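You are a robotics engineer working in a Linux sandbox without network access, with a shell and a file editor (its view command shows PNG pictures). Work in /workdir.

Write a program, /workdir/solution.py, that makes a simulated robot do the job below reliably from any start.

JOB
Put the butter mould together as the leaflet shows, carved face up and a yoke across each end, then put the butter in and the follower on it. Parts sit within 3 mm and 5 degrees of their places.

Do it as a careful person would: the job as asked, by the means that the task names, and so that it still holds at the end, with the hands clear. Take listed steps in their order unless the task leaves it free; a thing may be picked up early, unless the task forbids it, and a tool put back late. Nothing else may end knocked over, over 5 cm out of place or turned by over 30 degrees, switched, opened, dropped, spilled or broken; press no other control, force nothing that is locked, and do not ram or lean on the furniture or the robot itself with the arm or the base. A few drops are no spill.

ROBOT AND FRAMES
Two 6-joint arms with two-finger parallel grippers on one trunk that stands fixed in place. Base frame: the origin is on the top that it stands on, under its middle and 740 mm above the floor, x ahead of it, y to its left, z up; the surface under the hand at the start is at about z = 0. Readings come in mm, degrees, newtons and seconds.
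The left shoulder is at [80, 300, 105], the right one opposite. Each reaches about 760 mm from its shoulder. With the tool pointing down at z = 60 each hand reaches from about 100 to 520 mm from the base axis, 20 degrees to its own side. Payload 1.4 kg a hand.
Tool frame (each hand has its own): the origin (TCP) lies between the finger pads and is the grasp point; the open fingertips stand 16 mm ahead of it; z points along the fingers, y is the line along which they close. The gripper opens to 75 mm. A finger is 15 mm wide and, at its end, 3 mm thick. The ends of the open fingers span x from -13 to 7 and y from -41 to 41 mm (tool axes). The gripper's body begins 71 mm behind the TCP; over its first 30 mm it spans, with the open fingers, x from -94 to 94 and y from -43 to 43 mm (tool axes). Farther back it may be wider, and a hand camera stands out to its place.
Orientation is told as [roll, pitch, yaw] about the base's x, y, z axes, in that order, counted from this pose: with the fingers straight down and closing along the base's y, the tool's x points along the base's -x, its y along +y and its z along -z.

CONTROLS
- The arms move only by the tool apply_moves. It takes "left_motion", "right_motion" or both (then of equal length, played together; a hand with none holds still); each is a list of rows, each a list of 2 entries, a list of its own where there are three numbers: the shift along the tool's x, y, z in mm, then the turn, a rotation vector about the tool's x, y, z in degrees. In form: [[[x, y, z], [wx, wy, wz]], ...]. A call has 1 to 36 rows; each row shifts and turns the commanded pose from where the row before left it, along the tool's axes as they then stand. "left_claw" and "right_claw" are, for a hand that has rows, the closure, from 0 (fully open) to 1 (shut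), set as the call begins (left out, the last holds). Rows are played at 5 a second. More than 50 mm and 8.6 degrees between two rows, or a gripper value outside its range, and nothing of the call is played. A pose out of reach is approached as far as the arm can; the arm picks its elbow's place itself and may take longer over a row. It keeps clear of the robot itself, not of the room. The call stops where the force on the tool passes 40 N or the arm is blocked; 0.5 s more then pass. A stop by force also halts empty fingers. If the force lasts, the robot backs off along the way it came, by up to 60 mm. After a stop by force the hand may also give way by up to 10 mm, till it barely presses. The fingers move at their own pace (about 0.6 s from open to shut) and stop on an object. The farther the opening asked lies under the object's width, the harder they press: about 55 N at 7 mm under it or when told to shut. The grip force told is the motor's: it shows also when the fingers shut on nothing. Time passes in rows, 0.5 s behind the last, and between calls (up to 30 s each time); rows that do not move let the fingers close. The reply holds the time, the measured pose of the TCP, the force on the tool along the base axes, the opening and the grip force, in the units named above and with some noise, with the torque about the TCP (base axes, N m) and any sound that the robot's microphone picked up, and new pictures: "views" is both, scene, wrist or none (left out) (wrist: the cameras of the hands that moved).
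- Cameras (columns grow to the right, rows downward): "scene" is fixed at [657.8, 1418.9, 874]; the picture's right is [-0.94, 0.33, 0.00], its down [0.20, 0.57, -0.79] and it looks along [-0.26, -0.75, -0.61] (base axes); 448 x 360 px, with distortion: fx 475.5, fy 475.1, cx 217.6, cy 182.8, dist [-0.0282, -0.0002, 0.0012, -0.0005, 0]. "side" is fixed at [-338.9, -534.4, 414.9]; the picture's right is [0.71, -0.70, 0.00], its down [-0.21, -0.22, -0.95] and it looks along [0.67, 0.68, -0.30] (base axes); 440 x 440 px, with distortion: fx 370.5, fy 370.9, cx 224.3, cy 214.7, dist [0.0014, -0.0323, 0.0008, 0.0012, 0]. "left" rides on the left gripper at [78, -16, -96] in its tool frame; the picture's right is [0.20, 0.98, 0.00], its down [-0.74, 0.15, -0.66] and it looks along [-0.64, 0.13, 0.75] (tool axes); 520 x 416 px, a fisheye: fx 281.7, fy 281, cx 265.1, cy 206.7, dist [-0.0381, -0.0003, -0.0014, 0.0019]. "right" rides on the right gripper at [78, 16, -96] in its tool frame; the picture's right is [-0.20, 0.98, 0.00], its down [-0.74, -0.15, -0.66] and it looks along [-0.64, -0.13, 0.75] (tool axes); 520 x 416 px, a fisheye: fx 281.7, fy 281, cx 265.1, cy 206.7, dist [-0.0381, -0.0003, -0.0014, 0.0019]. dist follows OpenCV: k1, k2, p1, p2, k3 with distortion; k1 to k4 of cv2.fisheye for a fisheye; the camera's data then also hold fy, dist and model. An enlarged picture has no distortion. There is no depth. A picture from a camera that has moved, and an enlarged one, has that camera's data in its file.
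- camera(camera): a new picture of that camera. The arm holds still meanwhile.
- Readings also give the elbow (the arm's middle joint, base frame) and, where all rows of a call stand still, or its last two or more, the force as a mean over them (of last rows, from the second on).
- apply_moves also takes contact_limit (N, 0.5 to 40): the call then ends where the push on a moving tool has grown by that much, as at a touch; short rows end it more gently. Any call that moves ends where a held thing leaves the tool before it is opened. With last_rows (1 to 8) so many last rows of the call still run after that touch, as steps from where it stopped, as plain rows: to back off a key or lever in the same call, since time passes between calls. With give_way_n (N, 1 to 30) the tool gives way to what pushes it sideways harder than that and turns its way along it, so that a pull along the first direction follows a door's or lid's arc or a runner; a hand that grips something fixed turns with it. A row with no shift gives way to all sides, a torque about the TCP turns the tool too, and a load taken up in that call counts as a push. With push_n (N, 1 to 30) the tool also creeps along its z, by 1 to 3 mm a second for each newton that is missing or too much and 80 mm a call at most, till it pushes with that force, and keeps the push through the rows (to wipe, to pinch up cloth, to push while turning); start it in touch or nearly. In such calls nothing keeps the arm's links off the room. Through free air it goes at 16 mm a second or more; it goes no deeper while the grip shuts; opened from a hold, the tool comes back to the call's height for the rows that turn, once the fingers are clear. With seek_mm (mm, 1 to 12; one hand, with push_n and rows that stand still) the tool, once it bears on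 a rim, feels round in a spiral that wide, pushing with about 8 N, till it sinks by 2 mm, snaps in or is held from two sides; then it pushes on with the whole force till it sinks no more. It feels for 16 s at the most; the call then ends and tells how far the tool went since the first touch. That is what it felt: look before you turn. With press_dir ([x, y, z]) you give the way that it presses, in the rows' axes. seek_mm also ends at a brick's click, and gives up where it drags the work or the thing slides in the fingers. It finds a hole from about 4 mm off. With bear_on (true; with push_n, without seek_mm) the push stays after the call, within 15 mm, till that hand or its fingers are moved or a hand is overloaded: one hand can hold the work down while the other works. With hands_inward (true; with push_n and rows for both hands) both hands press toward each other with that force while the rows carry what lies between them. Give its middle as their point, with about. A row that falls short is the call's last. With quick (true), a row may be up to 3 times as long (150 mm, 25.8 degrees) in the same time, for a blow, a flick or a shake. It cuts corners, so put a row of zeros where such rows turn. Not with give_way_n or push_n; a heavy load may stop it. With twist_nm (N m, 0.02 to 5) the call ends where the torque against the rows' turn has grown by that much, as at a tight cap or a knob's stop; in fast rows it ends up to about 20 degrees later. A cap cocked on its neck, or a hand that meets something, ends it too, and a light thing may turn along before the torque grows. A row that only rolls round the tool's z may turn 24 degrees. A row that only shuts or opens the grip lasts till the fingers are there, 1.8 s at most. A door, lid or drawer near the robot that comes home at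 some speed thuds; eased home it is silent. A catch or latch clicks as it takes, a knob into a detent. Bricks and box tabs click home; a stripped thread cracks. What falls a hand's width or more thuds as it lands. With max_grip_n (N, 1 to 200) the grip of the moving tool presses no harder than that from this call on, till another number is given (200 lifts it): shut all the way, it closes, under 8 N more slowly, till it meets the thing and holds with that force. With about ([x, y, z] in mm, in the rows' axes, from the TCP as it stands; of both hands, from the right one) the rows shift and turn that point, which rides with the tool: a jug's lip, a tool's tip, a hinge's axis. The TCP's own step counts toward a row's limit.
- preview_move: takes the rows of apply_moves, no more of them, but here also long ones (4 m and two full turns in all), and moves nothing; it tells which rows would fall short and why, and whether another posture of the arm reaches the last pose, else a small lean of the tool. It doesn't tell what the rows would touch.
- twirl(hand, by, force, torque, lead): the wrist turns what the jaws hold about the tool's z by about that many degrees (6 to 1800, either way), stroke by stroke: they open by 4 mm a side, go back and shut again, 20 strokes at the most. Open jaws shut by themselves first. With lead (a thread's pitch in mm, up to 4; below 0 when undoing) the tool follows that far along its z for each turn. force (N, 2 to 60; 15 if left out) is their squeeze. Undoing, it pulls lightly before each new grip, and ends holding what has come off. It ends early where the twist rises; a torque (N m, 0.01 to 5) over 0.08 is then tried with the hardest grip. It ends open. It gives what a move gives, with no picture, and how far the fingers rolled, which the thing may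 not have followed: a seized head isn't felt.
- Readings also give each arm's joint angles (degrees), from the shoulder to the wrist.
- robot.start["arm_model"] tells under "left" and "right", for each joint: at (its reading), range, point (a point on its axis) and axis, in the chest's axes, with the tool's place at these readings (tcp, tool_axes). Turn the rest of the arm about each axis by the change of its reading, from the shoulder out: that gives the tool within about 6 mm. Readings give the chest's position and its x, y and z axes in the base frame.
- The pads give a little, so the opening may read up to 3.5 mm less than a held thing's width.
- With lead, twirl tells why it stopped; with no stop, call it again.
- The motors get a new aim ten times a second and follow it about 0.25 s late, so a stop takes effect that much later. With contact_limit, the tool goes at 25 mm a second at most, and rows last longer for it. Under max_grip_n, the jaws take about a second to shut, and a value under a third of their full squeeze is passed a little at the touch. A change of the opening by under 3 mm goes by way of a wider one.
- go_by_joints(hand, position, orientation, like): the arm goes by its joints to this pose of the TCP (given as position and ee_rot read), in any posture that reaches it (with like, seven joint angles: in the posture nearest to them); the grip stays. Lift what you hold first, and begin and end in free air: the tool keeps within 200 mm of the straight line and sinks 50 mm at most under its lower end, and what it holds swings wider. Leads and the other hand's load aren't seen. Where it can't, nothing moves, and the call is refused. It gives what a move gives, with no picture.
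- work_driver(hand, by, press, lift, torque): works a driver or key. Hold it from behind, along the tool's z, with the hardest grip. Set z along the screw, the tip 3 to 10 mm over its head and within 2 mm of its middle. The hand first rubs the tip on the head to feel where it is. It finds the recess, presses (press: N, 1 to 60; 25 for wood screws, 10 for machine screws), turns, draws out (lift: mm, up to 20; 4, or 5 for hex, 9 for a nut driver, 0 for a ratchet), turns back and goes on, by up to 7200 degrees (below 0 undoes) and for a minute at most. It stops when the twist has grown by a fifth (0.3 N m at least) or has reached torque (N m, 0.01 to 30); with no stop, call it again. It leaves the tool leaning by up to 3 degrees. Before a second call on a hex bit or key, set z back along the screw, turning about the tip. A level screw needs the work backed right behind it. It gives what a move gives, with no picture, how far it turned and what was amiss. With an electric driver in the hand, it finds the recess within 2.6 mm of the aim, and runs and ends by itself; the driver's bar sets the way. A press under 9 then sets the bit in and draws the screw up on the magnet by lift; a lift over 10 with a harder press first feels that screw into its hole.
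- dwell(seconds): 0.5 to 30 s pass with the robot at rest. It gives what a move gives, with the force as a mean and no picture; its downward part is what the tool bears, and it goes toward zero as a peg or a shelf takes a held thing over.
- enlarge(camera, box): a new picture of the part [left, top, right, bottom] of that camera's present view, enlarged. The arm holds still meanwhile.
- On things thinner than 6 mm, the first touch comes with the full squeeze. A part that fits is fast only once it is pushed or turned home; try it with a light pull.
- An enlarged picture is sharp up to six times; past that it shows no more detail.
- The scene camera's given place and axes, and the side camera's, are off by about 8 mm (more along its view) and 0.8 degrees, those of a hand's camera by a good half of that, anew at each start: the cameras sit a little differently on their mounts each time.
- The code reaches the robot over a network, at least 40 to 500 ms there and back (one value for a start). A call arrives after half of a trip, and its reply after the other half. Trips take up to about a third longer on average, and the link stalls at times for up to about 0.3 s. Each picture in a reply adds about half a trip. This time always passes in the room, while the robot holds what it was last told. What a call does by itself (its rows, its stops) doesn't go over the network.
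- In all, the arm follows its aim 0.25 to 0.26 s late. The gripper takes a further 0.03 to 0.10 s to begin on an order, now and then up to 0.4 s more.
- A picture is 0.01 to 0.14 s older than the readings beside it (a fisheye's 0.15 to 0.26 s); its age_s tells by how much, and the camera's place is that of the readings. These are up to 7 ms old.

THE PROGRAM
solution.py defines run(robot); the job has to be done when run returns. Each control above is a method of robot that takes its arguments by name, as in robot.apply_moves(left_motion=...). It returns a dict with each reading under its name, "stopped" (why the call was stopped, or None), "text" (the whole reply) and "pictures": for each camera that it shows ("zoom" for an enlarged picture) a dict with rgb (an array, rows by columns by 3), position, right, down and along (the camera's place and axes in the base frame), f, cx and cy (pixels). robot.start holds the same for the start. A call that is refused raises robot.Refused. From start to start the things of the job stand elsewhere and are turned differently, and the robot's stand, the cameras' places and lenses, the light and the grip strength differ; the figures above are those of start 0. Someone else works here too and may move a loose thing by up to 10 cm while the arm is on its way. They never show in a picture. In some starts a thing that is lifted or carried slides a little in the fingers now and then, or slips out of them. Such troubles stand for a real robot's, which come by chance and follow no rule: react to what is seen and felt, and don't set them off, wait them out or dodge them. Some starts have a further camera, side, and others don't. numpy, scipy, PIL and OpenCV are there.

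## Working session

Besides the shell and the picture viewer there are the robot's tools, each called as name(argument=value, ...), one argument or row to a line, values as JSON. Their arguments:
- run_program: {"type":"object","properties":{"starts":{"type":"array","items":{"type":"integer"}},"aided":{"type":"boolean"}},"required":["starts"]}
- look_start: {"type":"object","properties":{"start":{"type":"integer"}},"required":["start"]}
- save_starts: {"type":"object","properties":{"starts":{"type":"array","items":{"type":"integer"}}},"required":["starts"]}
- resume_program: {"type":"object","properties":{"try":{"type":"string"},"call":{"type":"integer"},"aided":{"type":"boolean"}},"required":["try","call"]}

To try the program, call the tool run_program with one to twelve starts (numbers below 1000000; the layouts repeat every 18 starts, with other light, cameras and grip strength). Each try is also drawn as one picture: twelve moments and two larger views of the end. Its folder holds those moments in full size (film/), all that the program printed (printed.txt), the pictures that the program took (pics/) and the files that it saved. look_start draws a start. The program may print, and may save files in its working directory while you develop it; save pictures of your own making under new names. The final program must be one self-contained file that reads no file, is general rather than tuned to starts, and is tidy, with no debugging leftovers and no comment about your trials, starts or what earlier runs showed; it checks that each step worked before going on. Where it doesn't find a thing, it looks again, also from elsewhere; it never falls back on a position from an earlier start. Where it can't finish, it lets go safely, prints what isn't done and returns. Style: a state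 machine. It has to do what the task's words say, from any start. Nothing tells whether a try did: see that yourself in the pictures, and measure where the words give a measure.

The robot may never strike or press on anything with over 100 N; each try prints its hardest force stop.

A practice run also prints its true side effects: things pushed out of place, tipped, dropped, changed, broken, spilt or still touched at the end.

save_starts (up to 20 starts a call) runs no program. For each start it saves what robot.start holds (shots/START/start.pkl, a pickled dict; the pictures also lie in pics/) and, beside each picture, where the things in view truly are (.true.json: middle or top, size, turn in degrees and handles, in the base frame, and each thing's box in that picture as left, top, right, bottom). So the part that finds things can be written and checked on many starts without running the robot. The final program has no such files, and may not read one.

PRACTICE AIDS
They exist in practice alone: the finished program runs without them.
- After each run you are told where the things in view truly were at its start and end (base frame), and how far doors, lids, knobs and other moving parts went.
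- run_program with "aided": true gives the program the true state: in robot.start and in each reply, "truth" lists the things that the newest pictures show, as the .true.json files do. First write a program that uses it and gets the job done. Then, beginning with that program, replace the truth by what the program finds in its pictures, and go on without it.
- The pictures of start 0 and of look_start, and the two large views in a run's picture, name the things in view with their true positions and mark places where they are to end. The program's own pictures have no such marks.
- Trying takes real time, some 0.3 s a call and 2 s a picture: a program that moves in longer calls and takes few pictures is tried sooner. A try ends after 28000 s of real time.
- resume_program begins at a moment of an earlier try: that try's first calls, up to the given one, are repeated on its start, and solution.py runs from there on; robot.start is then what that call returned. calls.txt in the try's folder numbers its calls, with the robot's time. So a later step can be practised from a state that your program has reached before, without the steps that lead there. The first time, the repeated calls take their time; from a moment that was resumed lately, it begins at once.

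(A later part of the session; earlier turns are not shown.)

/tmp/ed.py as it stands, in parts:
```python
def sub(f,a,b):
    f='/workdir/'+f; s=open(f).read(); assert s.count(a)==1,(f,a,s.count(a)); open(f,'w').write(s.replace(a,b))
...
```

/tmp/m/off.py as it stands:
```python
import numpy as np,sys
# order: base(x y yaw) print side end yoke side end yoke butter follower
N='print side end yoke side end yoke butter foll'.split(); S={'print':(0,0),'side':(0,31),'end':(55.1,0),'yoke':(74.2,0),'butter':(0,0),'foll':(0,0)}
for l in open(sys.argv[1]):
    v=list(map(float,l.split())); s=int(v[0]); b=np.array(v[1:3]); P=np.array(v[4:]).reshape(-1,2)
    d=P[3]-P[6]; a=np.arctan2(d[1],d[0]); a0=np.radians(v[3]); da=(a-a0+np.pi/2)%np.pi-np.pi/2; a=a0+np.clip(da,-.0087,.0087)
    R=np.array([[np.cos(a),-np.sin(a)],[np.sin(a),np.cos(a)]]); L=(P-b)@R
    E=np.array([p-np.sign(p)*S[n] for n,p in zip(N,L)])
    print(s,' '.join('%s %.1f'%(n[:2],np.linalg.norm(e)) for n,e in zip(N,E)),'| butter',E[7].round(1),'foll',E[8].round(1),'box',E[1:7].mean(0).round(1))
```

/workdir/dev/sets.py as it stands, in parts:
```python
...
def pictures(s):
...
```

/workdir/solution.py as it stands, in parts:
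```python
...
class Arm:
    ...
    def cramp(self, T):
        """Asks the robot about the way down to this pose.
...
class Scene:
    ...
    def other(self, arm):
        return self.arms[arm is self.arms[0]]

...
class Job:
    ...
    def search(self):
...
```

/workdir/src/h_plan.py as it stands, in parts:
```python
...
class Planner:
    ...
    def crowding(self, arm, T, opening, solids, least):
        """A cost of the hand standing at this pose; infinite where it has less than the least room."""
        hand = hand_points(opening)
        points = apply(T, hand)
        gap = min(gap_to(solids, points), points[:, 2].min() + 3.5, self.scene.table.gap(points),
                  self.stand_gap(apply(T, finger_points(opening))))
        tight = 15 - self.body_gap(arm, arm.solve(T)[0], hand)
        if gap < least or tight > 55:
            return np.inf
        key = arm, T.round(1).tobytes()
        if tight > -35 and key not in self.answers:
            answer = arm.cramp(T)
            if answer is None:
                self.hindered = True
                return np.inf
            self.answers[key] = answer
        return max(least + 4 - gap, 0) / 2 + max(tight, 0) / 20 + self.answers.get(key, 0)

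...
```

```bash
cd /workdir; cat > /tmp/e23.py <<'E'
exec(open('/tmp/ed.py').read())
sub('src/h_plan.py','''            answer = arm.cramp(T)
''','''            answer = None if self.hindered and not self.scene.other(arm).parked else arm.cramp(T)
''')
E
python3 /tmp/e23.py; (cd dev; timeout 200 python3 mock3.py 5 | grep -v "gap\|view ok\|not in its seat" | uniq -c | tail -5 | cut -c1-160); python3 dev/build.py; python3 -m pyflakes solution.py 2>&1 | head; python3 - <<'E'
import ast,re,collections
s=open('/workdir/solution.py').read(); t=ast.parse(s)
defs=set()
for n in ast.walk(t):
    if isinstance(n,(ast.FunctionDef,ast.ClassDef)): defs.add(n.name)
    if isinstance(n,ast.Attribute) and isinstance(n.ctx,ast.Store): defs.add(n.attr)
    if isinstance(n,ast.Name) and isinstance(n.ctx,ast.Store) and n.id.isupper(): defs.add(n.id)
    if isinstance(n,ast.alias): defs.add(n.asname or n.name)
    if isinstance(n,ast.AnnAssign): defs.add(n.target.id)
loads=collections.Counter()
for n in ast.walk(t):
    if isinstance(n,ast.Name) and isinstance(n.ctx,ast.Load): loads[n.id]+=1
    if isinstance(n,ast.Attribute) and isinstance(n.ctx,ast.Load): loads[n.attr]+=1
print('unused:',sorted(d for d in defs if not loads[d] and not d.startswith('__') and 'State.'+d.upper() not in s))
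print('longest',max(map(len,s.splitlines())), sum(len(l)>140 for l in s.splitlines()))
print([l.strip()[:100] for l in s.splitlines() if re.search(r'truth|pickle|open\(|debug|trial|TODO|seed|earlier',l)])
E
head -20 solution.py
```

```text
   2075 hindered
      1 The mould is together, with the butter and the follower in it.
      1 real 64 s cpu 64 s calls 2634 pics 4
      1 5 sim time 1112 pics 115
2402 lines
python3.13: No module named pyflakes
unused: []
longest 151 8
[]
import itertools
import re
from contextlib import suppress
from dataclasses import dataclass, replace
from enum import Enum

import cv2
import numpy as np
from scipy.ndimage import maximum_filter1d
from scipy.spatial import ConvexHull
from scipy.spatial.distance import cdist
from scipy.spatial.transform import Rotation

X, Y, Z = np.eye(3)
DEG = np.pi / 180
HANDS = ("left", "right")


# ---------------------------------------------------------------- rigid motions
# A pose is a 4 x 4 matrix in mm; a twist is (shift, rotation vector) in the pose's own axes.
```

```bash
cd /workdir; python3 - <<'E'
p='src/a_geometry.py'; s=open(p).read()
doc='''"""Puts the butter mould together in the leaflet's order, then puts the butter in and the follower on it.

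The hands' cameras find the parts by fitting solid models to the edges in their pictures. One Kalman filter keeps the
parts' poses together with the errors of the arms and cameras. A state machine (Job) takes each part to its seat, looks
whether it sits, and goes after whatever has been moved, has slid in the hand or has fallen.
"""

'''
if not s.startswith('"""'): open(p,'w').write(doc+s)
E
python3 dev/build.py; cp -r src /tmp/src_v22; cp solution.py /tmp/solution_v22.py; python3 -c "
import runpy; m=runpy.run_path('/workdir/solution.py'); print(m['run'], list(m['State']))"; tail -5 solution.py; md5sum solution.py
```

```text
2409 lines
<function run at 0x7f717d736c00> [<State.SEARCH: 1>, <State.CHOOSE: 2>, <State.MAKE_ROOM: 3>, <State.CALIBRATE: 4>, <State.APPROACH: 5>, <State.DRAG: 6>, <State.GRIP: 7>, <State.OFFER: 8>, <State.RECEIVE: 9>, <State.CARRY: 10>, <State.INSERT: 11>, <State.EASE: 12>, <State.CENTRE: 13>, <State.SET_DOWN: 14>, <State.RELEASE: 15>, <State.TAMP: 16>, <State.INSPECT: 17>, <State.RECOVER: 18>, <State.EXAMINE: 19>, <State.FINISH: 20>, <State.DONE: 21>]
        return State.DONE


def run(robot):
    Job(robot).run()
1e527e4b445d1c8ff0a78700fa9fbcc9  solution.py
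```

run_program(
  starts=[616,617,618,619,620,621,622,623,624,625,626,627],
)

```text
start 616: the program ran to its end; ended at 611 s after 321 calls; force stops 0; side effects: none; picture: runs/029_start616/film.png
truly, at the start (base frame, mm): mould base middle [250.0, 319.0, 11.0], turned 119.0 degrees; carved print block middle [279.0, 751.0, 10.0], turned -35.0 degrees; side board middle [439.0, 551.0, 42.0], turned -104.0 degrees; end board middle [281.0, 40.0, 44.0], turned -75.0 degrees; dark yoke middle [379.0, 23.0, 16.0], turned 45.0 degrees; side board middle [377.0, 567.0, 42.0], turned 76.0 degrees; end board middle [266.0, 98.0, 44.0], turned -75.0 degrees; dark yoke middle [453.0, 212.0, 16.0], turned -82.0 degrees; block of cold butter middle [198.0, -92.0, 28.0], turned -124.0 degrees; follower with a knob middle [30.0, 452.0, 21.0], turned -137.0 degrees; leaflet middle [630.0, 263.0, 133.0], turned -87.0 degrees; end board holder middle [273.0, 69.0, 11.0], turned -75.0 degrees; side board holder middle [408.0, 559.0, 11.0], turned -104.0 degrees; chives jar middle [683.0, -235.0, 55.0], turned -102.0 degrees; dairy salt jar middle [695.0, -335.0, 55.0], turned -82.0 degrees; marble slab middle [179.0, -52.0, 5.0], turned -94.0 degrees
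truly, at the end (base frame, mm): mould base middle [251.0, 315.0, 11.0], turned 119.0 degrees; carved print block middle [250.0, 315.0, 25.0], turned -61.0 degrees; side board middle [223.0, 301.0, 45.0], turned 119.0 degrees; end board middle [224.0, 363.0, 58.0], turned -62.0 degrees; dark yoke middle [216.0, 381.0, 72.0], turned 119.0 degrees; side board middle [279.0, 330.0, 45.0], turned -61.0 degrees; end board middle [277.0, 266.0, 58.0], turned -62.0 degrees; dark yoke middle [286.0, 251.0, 72.0], turned -61.0 degrees; block of cold butter middle [250.0, 316.0, 52.0], turned -61.0 degrees; follower with a knob middle [252.0, 317.0, 91.0], turned 119.0 degrees; side board holder middle [408.0, 559.0, 11.0], turned -104.0 degrees
The mould is together, with the butter and the follower in it.

start 617: the program ran to its end; ended at 565 s after 320 calls; force stops 0; side effects: none; picture: runs/029_start617/film.png
truly, at the start (base frame, mm): mould base middle [339.0, -177.0, 11.0], turned -92.0 degrees; carved print block middle [221.0, 171.0, 10.0], turned 37.0 degrees; side board middle [406.0, 107.0, 42.0], turned -85.0 degrees; end board middle [163.0, -275.0, 44.0], turned -123.0 degrees; dark yoke middle [521.0, -405.0, 16.0], turned -50.0 degrees; side board middle [343.0, 101.0, 42.0], turned 95.0 degrees; end board middle [195.0, -225.0, 44.0], turned -123.0 degrees; dark yoke middle [470.0, -105.0, 16.0], turned -24.0 degrees; block of cold butter middle [146.0, -493.0, 28.0], turned 105.0 degrees; follower with a knob middle [158.0, -28.0, 21.0], turned 145.0 degrees; side board holder middle [375.0, 104.0, 11.0], turned -85.0 degrees; end board holder middle [179.0, -250.0, 11.0], turned -123.0 degrees; marble slab middle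 [196.0, -524.0, 5.0], turned -116.0 degrees; leaflet middle [672.0, -37.0, 133.0], turned -96.0 degrees
truly, at the end (base frame, mm): mould base middle [338.0, -171.0, 11.0], turned -93.0 degrees; carved print block middle [338.0, -171.0, 25.0], turned 88.0 degrees; side board middle [369.0, -172.0, 45.0], turned -93.0 degrees; end board middle [335.0, -225.0, 58.0], turned -93.0 degrees; dark yoke middle [341.0, -96.0, 72.0], turned -93.0 degrees; side board middle [307.0, -169.0, 45.0], turned 87.0 degrees; end board middle [340.0, -115.0, 58.0], turned -93.0 degrees; dark yoke middle [335.0, -244.0, 72.0], turned -93.0 degrees; block of cold butter middle [339.0, -170.0, 52.0], turned -93.0 degrees; follower with a knob middle [337.0, -170.0, 91.0], turned 87.0 degrees; marble slab middle [196.0, -524.0, 5.0], turned -116.0 degrees; end board holder middle [180.0, -248.0, 11.0], turned -123.0 degrees
The mould is together, with the butter and the follower in it.

start 618: the program ran to its end; ended at 619 s after 309 calls; force stops 0; side effects: none; picture: runs/029_start618/film.png
truly, at the start (base frame, mm): mould base middle [263.0, 137.0, 11.0], turned 75.0 degrees; carved print block middle [300.0, 341.0, 10.0], turned -122.0 degrees; side board middle [492.0, 395.0, 42.0], turned -102.0 degrees; end board middle [275.0, -93.0, 44.0], turned -99.0 degrees; dark yoke middle [426.0, -67.0, 16.0], turned 90.0 degrees; side board middle [430.0, 408.0, 42.0], turned 78.0 degrees; end board middle [285.0, -33.0, 44.0], turned -99.0 degrees; dark yoke middle [463.0, 151.0, 16.0], turned -159.0 degrees; block of cold butter middle [158.0, -91.0, 18.0], turned -169.0 degrees; follower with a knob middle [133.0, 478.0, 21.0], turned -80.0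 degrees; side board holder middle [461.0, 401.0, 11.0], turned -102.0 degrees; marble slab middle [315.0, -195.0, 5.0], turned -90.0 degrees; end board holder middle [280.0, -63.0, 11.0], turned -99.0 degrees; leaflet middle [650.0, 106.0, 133.0], turned -91.0 degrees; chives jar middle [733.0, -385.0, 55.0], turned -102.0 degrees; dairy salt jar middle [745.0, -485.0, 55.0], turned -82.0 degrees
truly, at the end (base frame, mm): mould base middle [262.0, 134.0, 11.0], turned 76.0 degrees; carved print block middle [262.0, 133.0, 25.0], turned 76.0 degrees; side board middle [232.0, 141.0, 45.0], turned 75.0 degrees; end board middle [248.0, 80.0, 58.0], turned -105.0 degrees; dark yoke middle [281.0, 205.0, 72.0], turned 76.0 degrees; side board middle [292.0, 126.0, 45.0], turned -105.0 degrees; end board middle [275.0, 186.0, 58.0], turned -104.0 degrees; dark yoke middle [244.0, 61.0, 72.0], turned -105.0 degrees; block of cold butter middle [263.0, 135.0, 52.0], turned -104.0 degrees; follower with a knob middle [262.0, 134.0, 91.0], turned 76.0 degrees; side board holder middle [462.0, 401.0, 11.0], turned -103.0 degrees
insert: the side board did not go in
The mould is together, with the butter and the follower in it.

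start 619: the program ran to its end; ended at 658 s after 366 calls; force stops 0; side effects: none; picture: runs/029_start619/film.png
truly, at the start (base frame, mm): mould base middle [303.0, 178.0, 11.0], turned 164.0 degrees; carved print block middle [266.0, 432.0, 10.0], turned 140.0 degrees; side board middle [482.0, 452.0, 42.0], turned -69.0 degrees; end board middle [378.0, -73.0, 44.0], turned -70.0 degrees; dark yoke middle [462.0, -8.0, 16.0], turned 22.0 degrees; side board middle [422.0, 428.0, 42.0], turned 111.0 degrees; end board middle [357.0, -16.0, 44.0], turned -70.0 degrees; dark yoke middle [459.0, 147.0, 16.0], turned 5.0 degrees; block of cold butter middle [268.0, -186.0, 27.0], turned -66.0 degrees; follower with a knob middle [83.0, 431.0, 21.0], turned -180.0 degrees; side board holder middle [452.0, 440.0, 11.0], turned -69.0 degrees; marble slab middle [214.0, -232.0, 5.0], turned -89.0 degrees; end board holder middle [367.0, -44.0, 11.0], turned -70.0 degrees; leaflet middle [668.0, 106.0, 133.0], turned -100.0 degrees; chives jar middle [733.0, -385.0, 55.0], turned -102.0 degrees; dairy salt jar middle [745.0, -485.0, 55.0], turned -82.0 degrees
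truly, at the end (base frame, mm): mould base middle [302.0, 180.0, 11.0], turned 165.0 degrees; carved print block middle [302.0, 180.0, 25.0], turned -15.0 degrees; side board middle [293.0, 150.0, 45.0], turned 165.0 degrees; end board middle [249.0, 195.0, 58.0], turned -15.0 degrees; dark yoke middle [230.0, 200.0, 72.0], turned -15.0 degrees; side board middle [310.0, 210.0, 45.0], turned -15.0 degrees; end board middle [355.0, 166.0, 58.0], turned 165.0 degrees; dark yoke middle [373.0, 160.0, 72.0], turned -15.0 degrees; block of cold butter middle [300.0, 182.0, 52.0], turned -15.0 degrees; follower with a knob middle [302.0, 179.0, 91.0], turned -15.0 degrees; side board holder middle [452.0, 440.0, 11.0], turned -69.0 degrees; marble slab middle [214.0, -232.0, 5.0], turned -89.0 degrees
The mould is together, with the butter and the follower in it.

start 620: the program ran to its end; ended at 624 s after 296 calls; force stops 0; side effects: none; picture: runs/029_start620/film.png
truly, at the start (base frame, mm): mould base middle [282.0, 4.0, 11.0], turned -74.0 degrees; carved print block middle [156.0, 183.0, 10.0], turned -179.0 degrees; side board middle [372.0, 260.0, 42.0], turned -90.0 degrees; end board middle [257.0, -244.0, 44.0], turned -77.0 degrees; dark yoke middle [446.0, -188.0, 16.0], turned -16.0 degrees; side board middle [308.0, 260.0, 42.0], turned 90.0 degrees; end board middle [243.0, -185.0, 44.0], turned -77.0 degrees; dark yoke middle [435.0, -28.0, 16.0], turned 26.0 degrees; block of cold butter middle [379.0, -265.0, 18.0], turned 84.0 degrees; follower with a knob middle [463.0, 229.0, 21.0], turned 12.0 degrees; side board holder middle [340.0, 260.0, 11.0], turned -90.0 degrees; marble slab middle [265.0, -345.0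, 5.0], turned -90.0 degrees; end board holder middle [250.0, -215.0, 11.0], turned -77.0 degrees; leaflet middle [599.0, -36.0, 133.0], turned -91.0 degrees; chives jar middle [683.0, -535.0, 55.0], turned -102.0 degrees
truly, at the end (base frame, mm): mould base middle [281.0, 4.0, 11.0], turned -74.0 degrees; carved print block middle [281.0, 3.0, 25.0], turned 106.0 degrees; side board middle [251.0, -5.0, 45.0], turned 106.0 degrees; end board middle [296.0, -50.0, 58.0], turned -74.0 degrees; dark yoke middle [301.0, -68.0, 72.0], turned -74.0 degrees; side board middle [311.0, 12.0, 45.0], turned -74.0 degrees; end board middle [265.0, 56.0, 58.0], turned -74.0 degrees; dark yoke middle [260.0, 74.0, 72.0], turned 106.0 degrees; block of cold butter middle [280.0, 3.0, 52.0], turned -74.0 degrees; follower with a knob middle [280.0, 2.0, 91.0], turned -74.0 degrees; marble slab middle [265.0, -345.0, 5.0], turned -90.0 degrees; side board holder middle [342.0, 260.0, 11.0], turned -90.0 degrees; end board holder middle [249.0, -212.0, 11.0], turned -76.0 degrees
insert: the side board has slid in the hand
The mould is together, with the butter and the follower in it.

start 621: the program ran to its end; ended at 663 s after 334 calls; force stops 0; side effects: none; picture: runs/029_start621/film.png
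truly, at the start (base frame, mm): mould base middle [341.0, -61.0, 11.0], turned 149.0 degrees; carved print block middle [119.0, -116.0, 10.0], turned 85.0 degrees; side board middle [449.0, 237.0, 42.0], turned -80.0 degrees; end board middle [237.0, -277.0, 44.0], turned -90.0 degrees; dark yoke middle [403.0, -303.0, 16.0], turned 64.0 degrees; side board middle [386.0, 226.0, 42.0], turned 100.0 degrees; end board middle [237.0, -217.0, 44.0], turned -90.0 degrees; dark yoke middle [334.0, -233.0, 16.0], turned -90.0 degrees; block of cold butter middle [238.0, -461.0, 24.0], turned -123.0 degrees; follower with a knob middle [53.0, 120.0, 21.0], turned -83.0 degrees; side board holder middle [418.0, 231.0, 11.0], turned -80.0 degrees; end board holder middle [237.0, -247.0, 11.0], turned -90.0 degrees; marble slab middle [201.0, -396.0, 5.0], turned -77.0 degrees; leaflet middle [622.0, 73.0, 133.0], turned -83.0 degrees; chives jar middle [683.0, -585.0, 55.0], turned -102.0 degrees
truly, at the end (base frame, mm): mould base middle [339.0, -60.0, 11.0], turned 149.0 degrees; carved print block middle [340.0, -60.0, 25.0], turned 149.0 degrees; side board middle [355.0, -33.0, 45.0], turned -31.0 degrees; end board middle [293.0, -31.0, 58.0], turned -31.0 degrees; dark yoke middle [276.0, -21.0, 72.0], turned 149.0 degrees; side board middle [323.0, -86.0, 45.0], turned 149.0 degrees; end board middle [387.0, -88.0, 58.0], turned -31.0 degrees; dark yoke middle [402.0, -98.0, 72.0], turned -31.0 degrees; block of cold butter middle [339.0, -59.0, 52.0], turned 149.0 degrees; follower with a knob middle [339.0, -60.0, 91.0], turned -31.0 degrees; marble slab middle [201.0, -396.0, 5.0], turned -77.0 degrees; end board holder middle [237.0, -248.0, 11.0], turned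 -90.0 degrees
The mould is together, with the butter and the follower in it.

start 622: the program ran to its end; ended at 597 s after 300 calls; force stops 0; side effects: none; picture: runs/029_start622/film.png
truly, at the start (base frame, mm): mould base middle [298.0, 138.0, 11.0], turned -90.0 degrees; carved print block middle [263.0, 332.0, 10.0], turned -9.0 degrees; side board middle [447.0, 356.0, 42.0], turned -96.0 degrees; end board middle [265.0, -87.0, 44.0], turned -84.0 degrees; dark yoke middle [478.0, -125.0, 16.0], turned 48.0 degrees; side board middle [383.0, 363.0, 42.0], turned 84.0 degrees; end board middle [259.0, -27.0, 44.0], turned -84.0 degrees; dark yoke middle [448.0, 5.0, 16.0], turned 95.0 degrees; block of cold butter middle [208.0, -254.0, 18.0], turned 117.0 degrees; follower with a knob middle [328.0, 608.0, 21.0], turned 154.0 degrees; side board holder middle [415.0, 360.0, 11.0], turned -96.0 degrees; marble slab middle [315.0, -195.0, 5.0], turned -90.0 degrees; end board holder middle [262.0, -57.0, 11.0], turned -84.0 degrees; leaflet middle [655.0, 80.0, 133.0], turned -90.0 degrees; chives jar middle [733.0, -385.0, 55.0], turned -102.0 degrees; dairy salt jar middle [745.0, -485.0, 55.0], turned -82.0 degrees
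truly, at the end (base frame, mm): mould base middle [299.0, 141.0, 11.0], turned -89.0 degrees; carved print block middle [299.0, 141.0, 25.0], turned -89.0 degrees; side board middle [330.0, 142.0, 45.0], turned -89.0 degrees; end board middle [299.0, 87.0, 58.0], turned -89.0 degrees; dark yoke middle [300.0, 67.0, 72.0], turned 91.0 degrees; side board middle [268.0, 141.0, 45.0], turned 91.0 degrees; end board middle [298.0, 196.0, 58.0], turned -89.0 degrees; dark yoke middle [299.0, 216.0, 72.0], turned 91.0 degrees; block of cold butter middle [299.0, 143.0, 52.0], turned -89.0 degrees; follower with a knob middle [299.0, 142.0, 91.0], turned 91.0 degrees; side board holder middle [415.0, 360.0, 11.0], turned -96.0 degrees
carry: the end board has slid in the hand
carry: the butter has slid in the hand
The mould is together, with the butter and the follower in it.

start 623: the program ran to its end; ended at 691 s after 412 calls; force stops 0; side effects: none; picture: runs/029_start623/film.png
truly, at the start (base frame, mm): mould base middle [167.0, 42.0, 11.0], turned -73.0 degrees; carved print block middle [467.0, -105.0, 10.0], turned -78.0 degrees; side board middle [386.0, 190.0, 42.0], turned -75.0 degrees; end board middle [332.0, -221.0, 44.0], turned -118.0 degrees; dark yoke middle [399.0, -385.0, 16.0], turned 148.0 degrees; side board middle [324.0, 174.0, 42.0], turned 105.0 degrees; end board middle [360.0, -169.0, 44.0], turned -118.0 degrees; dark yoke middle [268.0, -277.0, 16.0], turned -170.0 degrees; block of cold butter middle [136.0, -465.0, 25.0], turned -152.0 degrees; follower with a knob middle [507.0, 255.0, 21.0], turned -69.0 degrees; end board holder middle [346.0, -195.0, 11.0], turned -118.0 degrees; side board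 holder middle [355.0, 182.0, 11.0], turned -75.0 degrees; marble slab middle [214.0, -406.0, 5.0], turned -81.0 degrees; leaflet middle [682.0, -151.0, 133.0], turned -86.0 degrees; chives jar middle [733.0, -585.0, 55.0], turned -102.0 degrees
truly, at the end (base frame, mm): mould base middle [166.0, 43.0, 11.0], turned -74.0 degrees; carved print block middle [167.0, 43.0, 25.0], turned 107.0 degrees; side board middle [196.0, 53.0, 45.0], turned -74.0 degrees; end board middle [151.0, 96.0, 58.0], turned -74.0 degrees; dark yoke middle [187.0, -27.0, 72.0], turned 106.0 degrees; side board middle [136.0, 35.0, 45.0], turned 106.0 degrees; end board middle [182.0, -9.0, 58.0], turned -74.0 degrees; dark yoke middle [145.0, 114.0, 72.0], turned -74.0 degrees; block of cold butter middle [168.0, 44.0, 52.0], turned 107.0 degrees; follower with a knob middle [165.0, 44.0, 91.0], turned -74.0 degrees; marble slab middle [214.0, -406.0, 5.0], turned -81.0 degrees
carry: the right arm was stopped: stopped in row 10 (right hand): the held thing left the tool; the commanded pose is now the measured one
The mould is together, with the butter and the follower in it.

start 624: the program ran to its end; ended at 683 s after 337 calls; force stops 0; side effects: none; picture: runs/029_start624/film.png
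truly, at the start (base frame, mm): mould base middle [392.0, 58.0, 11.0], turned -4.0 degrees; carved print block middle [274.0, 210.0, 10.0], turned -106.0 degrees; side board middle [467.0, 291.0, 42.0], turned -63.0 degrees; end board middle [209.0, -152.0, 44.0], turned -82.0 degrees; dark yoke middle [412.0, -206.0, 16.0], turned -11.0 degrees; side board middle [410.0, 262.0, 42.0], turned 117.0 degrees; end board middle [200.0, -92.0, 44.0], turned -82.0 degrees; dark yoke middle [453.0, -86.0, 16.0], turned -162.0 degrees; block of cold butter middle [349.0, -211.0, 18.0], turned -97.0 degrees; follower with a knob middle [200.0, 371.0, 21.0], turned -7.0 degrees; side board holder middle [439.0, 276.0, 11.0], turned -63.0 degrees; marble slab middle [315.0, -345.0, 5.0], turned -90.0 degrees; end board holder middle [204.0, -122.0, 11.0], turned -82.0 degrees; leaflet middle [670.0, 29.0, 133.0], turned -87.0 degrees; chives jar middle [733.0, -535.0, 55.0], turned -102.0 degrees
truly, at the end (base frame, mm): mould base middle [393.0, 59.0, 11.0], turned -4.0 degrees; carved print block middle [392.0, 59.0, 25.0], turned -4.0 degrees; side board middle [394.0, 90.0, 45.0], turned -4.0 degrees; end board middle [338.0, 63.0, 58.0], turned -4.0 degrees; dark yoke middle [466.0, 54.0, 72.0], turned -4.0 degrees; side board middle [390.0, 28.0, 45.0], turned 176.0 degrees; end board middle [447.0, 56.0, 58.0], turned 176.0 degrees; dark yoke middle [318.0, 64.0, 72.0], turned 176.0 degrees; block of cold butter middle [392.0, 60.0, 52.0], turned 176.0 degrees; follower with a knob middle [393.0, 59.0, 91.0], turned -4.0 degrees; marble slab middle [315.0, -345.0, 5.0], turned -90.0 degrees; side board holder middle [440.0, 277.0, 11.0], turned -64.0 degrees
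insert: the side board has slid in the hand
carry: the side board has slid in the hand
insert: the yoke is not in its seat yet
carry: the butter is not in the hand as it should be
carry: the butter is not in the hand as it should be
The mould is together, with the butter and the follower in it.

start 625: the program ran to its end; ended at 646 s after 316 calls; force stops 0; side effects: none; picture: runs/029_start625/film.png
truly, at the start (base frame, mm): mould base middle [267.0, 140.0, 11.0], turned -163.0 degrees; carved print block middle [70.0, 527.0, 10.0], turned 78.0 degrees; side board middle [473.0, 413.0, 42.0], turned -112.0 degrees; end board middle [246.0, -76.0, 44.0], turned -82.0 degrees; dark yoke middle [499.0, -113.0, 16.0], turned -59.0 degrees; side board middle [414.0, 437.0, 42.0], turned 68.0 degrees; end board middle [238.0, -16.0, 44.0], turned -82.0 degrees; dark yoke middle [489.0, 61.0, 16.0], turned -147.0 degrees; block of cold butter middle [452.0, -219.0, 18.0], turned -70.0 degrees; follower with a knob middle [168.0, 410.0, 21.0], turned -80.0 degrees; marble slab middle [315.0, -195.0, 5.0], turned -90.0 degrees; side board holder middle [444.0, 425.0, 11.0], turned -112.0 degrees; leaflet middle [671.0, 168.0, 133.0], turned -87.0 degrees; end board holder middle [242.0, -46.0, 11.0], turned -82.0 degrees; chives jar middle [733.0, -385.0, 55.0], turned -102.0 degrees; dairy salt jar middle [745.0, -485.0, 55.0], turned -82.0 degrees
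truly, at the end (base frame, mm): mould base middle [271.0, 141.0, 11.0], turned -162.0 degrees; carved print block middle [272.0, 141.0, 25.0], turned 18.0 degrees; side board middle [281.0, 112.0, 45.0], turned -162.0 degrees; end board middle [324.0, 158.0, 58.0], turned -162.0 degrees; dark yoke middle [202.0, 119.0, 72.0], turned 18.0 degrees; side board middle [262.0, 171.0, 45.0], turned 18.0 degrees; end board middle [219.0, 124.0, 58.0], turned -162.0 degrees; dark yoke middle [342.0, 164.0, 72.0], turned -162.0 degrees; block of cold butter middle [269.0, 141.0, 52.0], turned 18.0 degrees; follower with a knob middle [272.0, 143.0, 91.0], turned -162.0 degrees; side board holder middle [444.0, 425.0, 11.0], turned -112.0 degrees
insert: the yoke is not in its seat yet
The mould is together, with the butter and the follower in it.

start 626: the program ran to its end; ended at 584 s after 285 calls; force stops 0; side effects: none; picture: runs/029_start626/film.png
truly, at the start (base frame, mm): mould base middle [302.0, 39.0, 11.0], turned -89.0 degrees; carved print block middle [216.0, 217.0, 10.0], turned 28.0 degrees; side board middle [384.0, 266.0, 42.0], turned -98.0 degrees; end board middle [300.0, -193.0, 44.0], turned -75.0 degrees; dark yoke middle [395.0, -26.0, 16.0], turned 3.0 degrees; side board middle [321.0, 275.0, 42.0], turned 82.0 degrees; end board middle [284.0, -135.0, 44.0], turned -75.0 degrees; dark yoke middle [453.0, -139.0, 16.0], turned 160.0 degrees; block of cold butter middle [367.0, -374.0, 25.0], turned -96.0 degrees; follower with a knob middle [233.0, 426.0, 21.0], turned -161.0 degrees; side board holder middle [353.0, 271.0, 11.0], turned -98.0 degrees; marble slab middle [304.0, -315.0, 5.0], turned -124.0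 degrees; end board holder middle [292.0, -164.0, 11.0], turned -75.0 degrees; leaflet middle [676.0, -24.0, 133.0], turned -81.0 degrees; chives jar middle [733.0, -485.0, 55.0], turned -102.0 degrees
truly, at the end (base frame, mm): mould base middle [302.0, 43.0, 11.0], turned -90.0 degrees; carved print block middle [302.0, 43.0, 25.0], turned -90.0 degrees; side board middle [270.0, 43.0, 45.0], turned 90.0 degrees; end board middle [301.0, -12.0, 58.0], turned -90.0 degrees; dark yoke middle [301.0, 118.0, 72.0], turned 90.0 degrees; side board middle [333.0, 43.0, 45.0], turned -90.0 degrees; end board middle [301.0, 98.0, 58.0], turned -90.0 degrees; dark yoke middle [302.0, -30.0, 72.0], turned 90.0 degrees; block of cold butter middle [303.0, 43.0, 52.0], turned 90.0 degrees; follower with a knob middle [302.0, 45.0, 91.0], turned 91.0 degrees; marble slab middle [304.0, -315.0, 5.0], turned -124.0 degrees; side board holder middle [353.0, 271.0, 11.0], turned -98.0 degrees
The mould is together, with the butter and the follower in it.

start 627: the program ran to its end; ended at 712 s after 311 calls; force stops 0; side effects: none; picture: runs/029_start627/film.png
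truly, at the start (base frame, mm): mould base middle [342.0, -37.0, 11.0], turned -92.0 degrees; carved print block middle [474.0, 70.0, 10.0], turned -97.0 degrees; side board middle [403.0, 240.0, 42.0], turned -87.0 degrees; end board middle [257.0, -261.0, 44.0], turned -107.0 degrees; dark yoke middle [427.0, -229.0, 16.0], turned 67.0 degrees; side board middle [339.0, 237.0, 42.0], turned 93.0 degrees; end board middle [275.0, -203.0, 44.0], turned -107.0 degrees; dark yoke middle [219.0, -77.0, 16.0], turned 7.0 degrees; block of cold butter middle [175.0, -388.0, 24.0], turned 126.0 degrees; follower with a knob middle [141.0, 85.0, 21.0], turned 89.0 degrees; side board holder middle [371.0, 238.0, 11.0], turned -87.0 degrees; end board holder middle [266.0, -232.0, 11.0], turned -107.0 degrees; marble slab middle [258.0, -433.0, 5.0], turned -109.0 degrees; leaflet middle [673.0, 8.0, 133.0], turned -92.0 degrees; chives jar middle [733.0, -585.0, 55.0], turned -102.0 degrees
truly, at the end (base frame, mm): mould base middle [343.0, -26.0, 11.0], turned -92.0 degrees; carved print block middle [343.0, -26.0, 25.0], turned -92.0 degrees; side board middle [374.0, -27.0, 45.0], turned -92.0 degrees; end board middle [341.0, -81.0, 58.0], turned -92.0 degrees; dark yoke middle [340.0, -100.0, 72.0], turned 88.0 degrees; side board middle [312.0, -25.0, 45.0], turned 88.0 degrees; end board middle [344.0, 30.0, 58.0], turned -92.0 degrees; dark yoke middle [345.0, 48.0, 72.0], turned 88.0 degrees; block of cold butter middle [343.0, -28.0, 52.0], turned 88.0 degrees; follower with a knob middle [344.0, -27.0, 91.0], turned 88.0 degrees; marble slab middle [258.0, -433.0, 5.0], turned -109.0 degrees; end board holder middle [266.0, -232.0, 11.0], turned -107.0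 degrees; side board holder middle [372.0, 238.0, 11.0], turned -87.0 degrees
The mould is together, with the butter and the follower in it.
```

```bash
cd /workdir; md5sum solution.py; cat > /tmp/m/029.txt <<'E'
616 251 315 119 250 315 223 301 224 363 216 381 279 330 277 266 286 251 250 316 252 317
617 338 -171 -93 338 -171 369 -172 335 -225 341 -96 307 -169 340 -115 335 -244 339 -170 337 -170
618 262 134 76 262 133 232 141 248 80 281 205 292 126 275 186 244 61 263 135 262 134
619 302 180 165 302 180 293 150 249 195 230 200 310 210 355 166 373 160 300 182 302 179
620 281 4 -74 281 3 251 -5 296 -50 301 -68 311 12 265 56 260 74 280 3 280 2
621 339 -60 149 340 -60 355 -33 293 -31 276 -21 323 -86 387 -88 402 -98 339 -59 339 -60
622 299 141 -89 299 141 330 142 299 87 300 67 268 141 298 196 299 216 299 143 299 142
623 166 43 -74 167 43 196 53 151 96 187 -27 136 35 182 -9 145 114 168 44 165 44
624 393 59 -4 392 59 394 90 338 63 466 54 390 28 447 56 318 64 392 60 393 59
625 271 141 -162 272 141 281 112 324 158 202 119 262 171 219 124 342 164 269 141 272 143
626 302 43 -90 302 43 270 43 301 -12 301 118 333 43 301 98 302 -30 303 43 302 45
627 343 -26 -92 343 -26 374 -27 341 -81 340 -100 312 -25 344 30 345 48 343 -28 344 -27
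E
python3 /tmp/m/off.py /tmp/m/029.txt; ls runs/029_start616 runs/029_start616/film; python3 - <<'E'
from PIL import Image, ImageDraw
import glob
tiles=[]
for s in range(616,628):
    ps=sorted(p for p in glob.glob(f'/workdir/runs/029_start{s}/pics/*.png'))
    im=Image.open(ps[-1]).convert('RGB').resize((390,312)); ImageDraw.Draw(im).text((4,4),str(s),fill='yellow'); tiles.append(im)
M=Image.new('RGB',(390*4,312*3))
for i,t in enumerate(tiles): M.paste(t,(390*(i%4),312*(i//4)))
M.save('/tmp/ends029.png')
E
```

```text
1e527e4b445d1c8ff0a78700fa9fbcc9  solution.py
616 pr 1.0 si 1.1 en 0.8 yo 0.9 si 0.8 en 0.6 yo 1.3 bu 1.4 fo 2.2 | butter [1.4 0.4] foll [ 1.3 -1.8] box [ 0.4 -0. ]
617 pr 0.0 si 0.4 en 1.2 yo 0.9 si 0.6 en 1.0 yo 1.2 bu 1.4 fo 1.4 | butter [-1.  1.] foll [-1. -1.] box [-0.8 -0.2]
618 pr 1.0 si 0.7 en 0.7 yo 1.0 si 0.3 en 1.5 yo 1.2 bu 1.4 fo 0.0 | butter [ 1.2 -0.7] foll [0. 0.] box [-0.8 -0.2]
619 pr 0.0 si 0.7 en 0.3 yo 0.5 si 0.3 en 0.7 yo 0.5 bu 2.8 fo 1.0 | butter [ 2.5 -1.4] foll [-0.3  1. ] box [ 0.4 -0.1]
620 pr 1.0 si 0.5 en 1.1 yo 0.9 si 0.6 en 1.2 yo 1.4 bu 1.4 fo 2.2 | butter [ 0.7 -1.2] foll [ 1.6 -1.5] box [ 0.7 -0.6]
621 pr 1.0 si 0.6 en 1.1 yo 0.4 si 0.5 en 1.2 yo 0.8 bu 1.0 fo 0.0 | butter [ 0.5 -0.9] foll [0. 0.] box [-0.  -0.6]
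622 pr 0.0 si 0.7 en 1.2 yo 0.4 si 0.3 en 0.5 yo 1.0 bu 2.0 fo 1.0 | butter [-2.  0.] foll [-1.  0.] box [-0.5  0. ]
623 pr 1.0 si 1.2 en 0.7 yo 1.1 si 0.8 en 0.9 yo 0.2 bu 2.2 fo 1.4 | butter [-0.4  2.2] foll [-1.2 -0.7] box [-0.6  0.3]
624 pr 1.0 si 1.1 en 0.3 yo 1.0 si 0.9 en 1.2 yo 1.0 bu 1.4 fo 0.0 | butter [-1.1  0.9] foll [0. 0.] box [-0.8  0.1]
625 pr 1.0 si 0.7 en 0.6 yo 1.8 si 0.7 en 0.5 yo 0.5 bu 2.0 fo 2.2 | butter [ 1.9 -0.6] foll [-1.6 -1.6] box [-0.7 -0.1]
626 pr 0.0 si 1.0 en 1.4 yo 0.9 si 0.2 en 0.6 yo 1.3 bu 1.0 fo 2.0 | butter [0. 1.] foll [-2.  0.] box [-0.3 -0.7]
627 pr 0.0 si 0.0 en 0.2 yo 0.5 si 0.0 en 1.3 yo 0.5 bu 2.0 fo 1.4 | butter [2.  0.1] foll [1. 1.] box [-0.2 -0.3]
runs/029_start616:
calls.txt
film
film.png
pics
printed.txt
solution.py

runs/029_start616/film:
00_0s.png
01_45s.png
02_70s.png
03_101s.png
04_132s.png
05_168s.png
06_214s.png
07_265s.png
08_330s.png
09_421s.png
10_521s.png
11_611s.png
```

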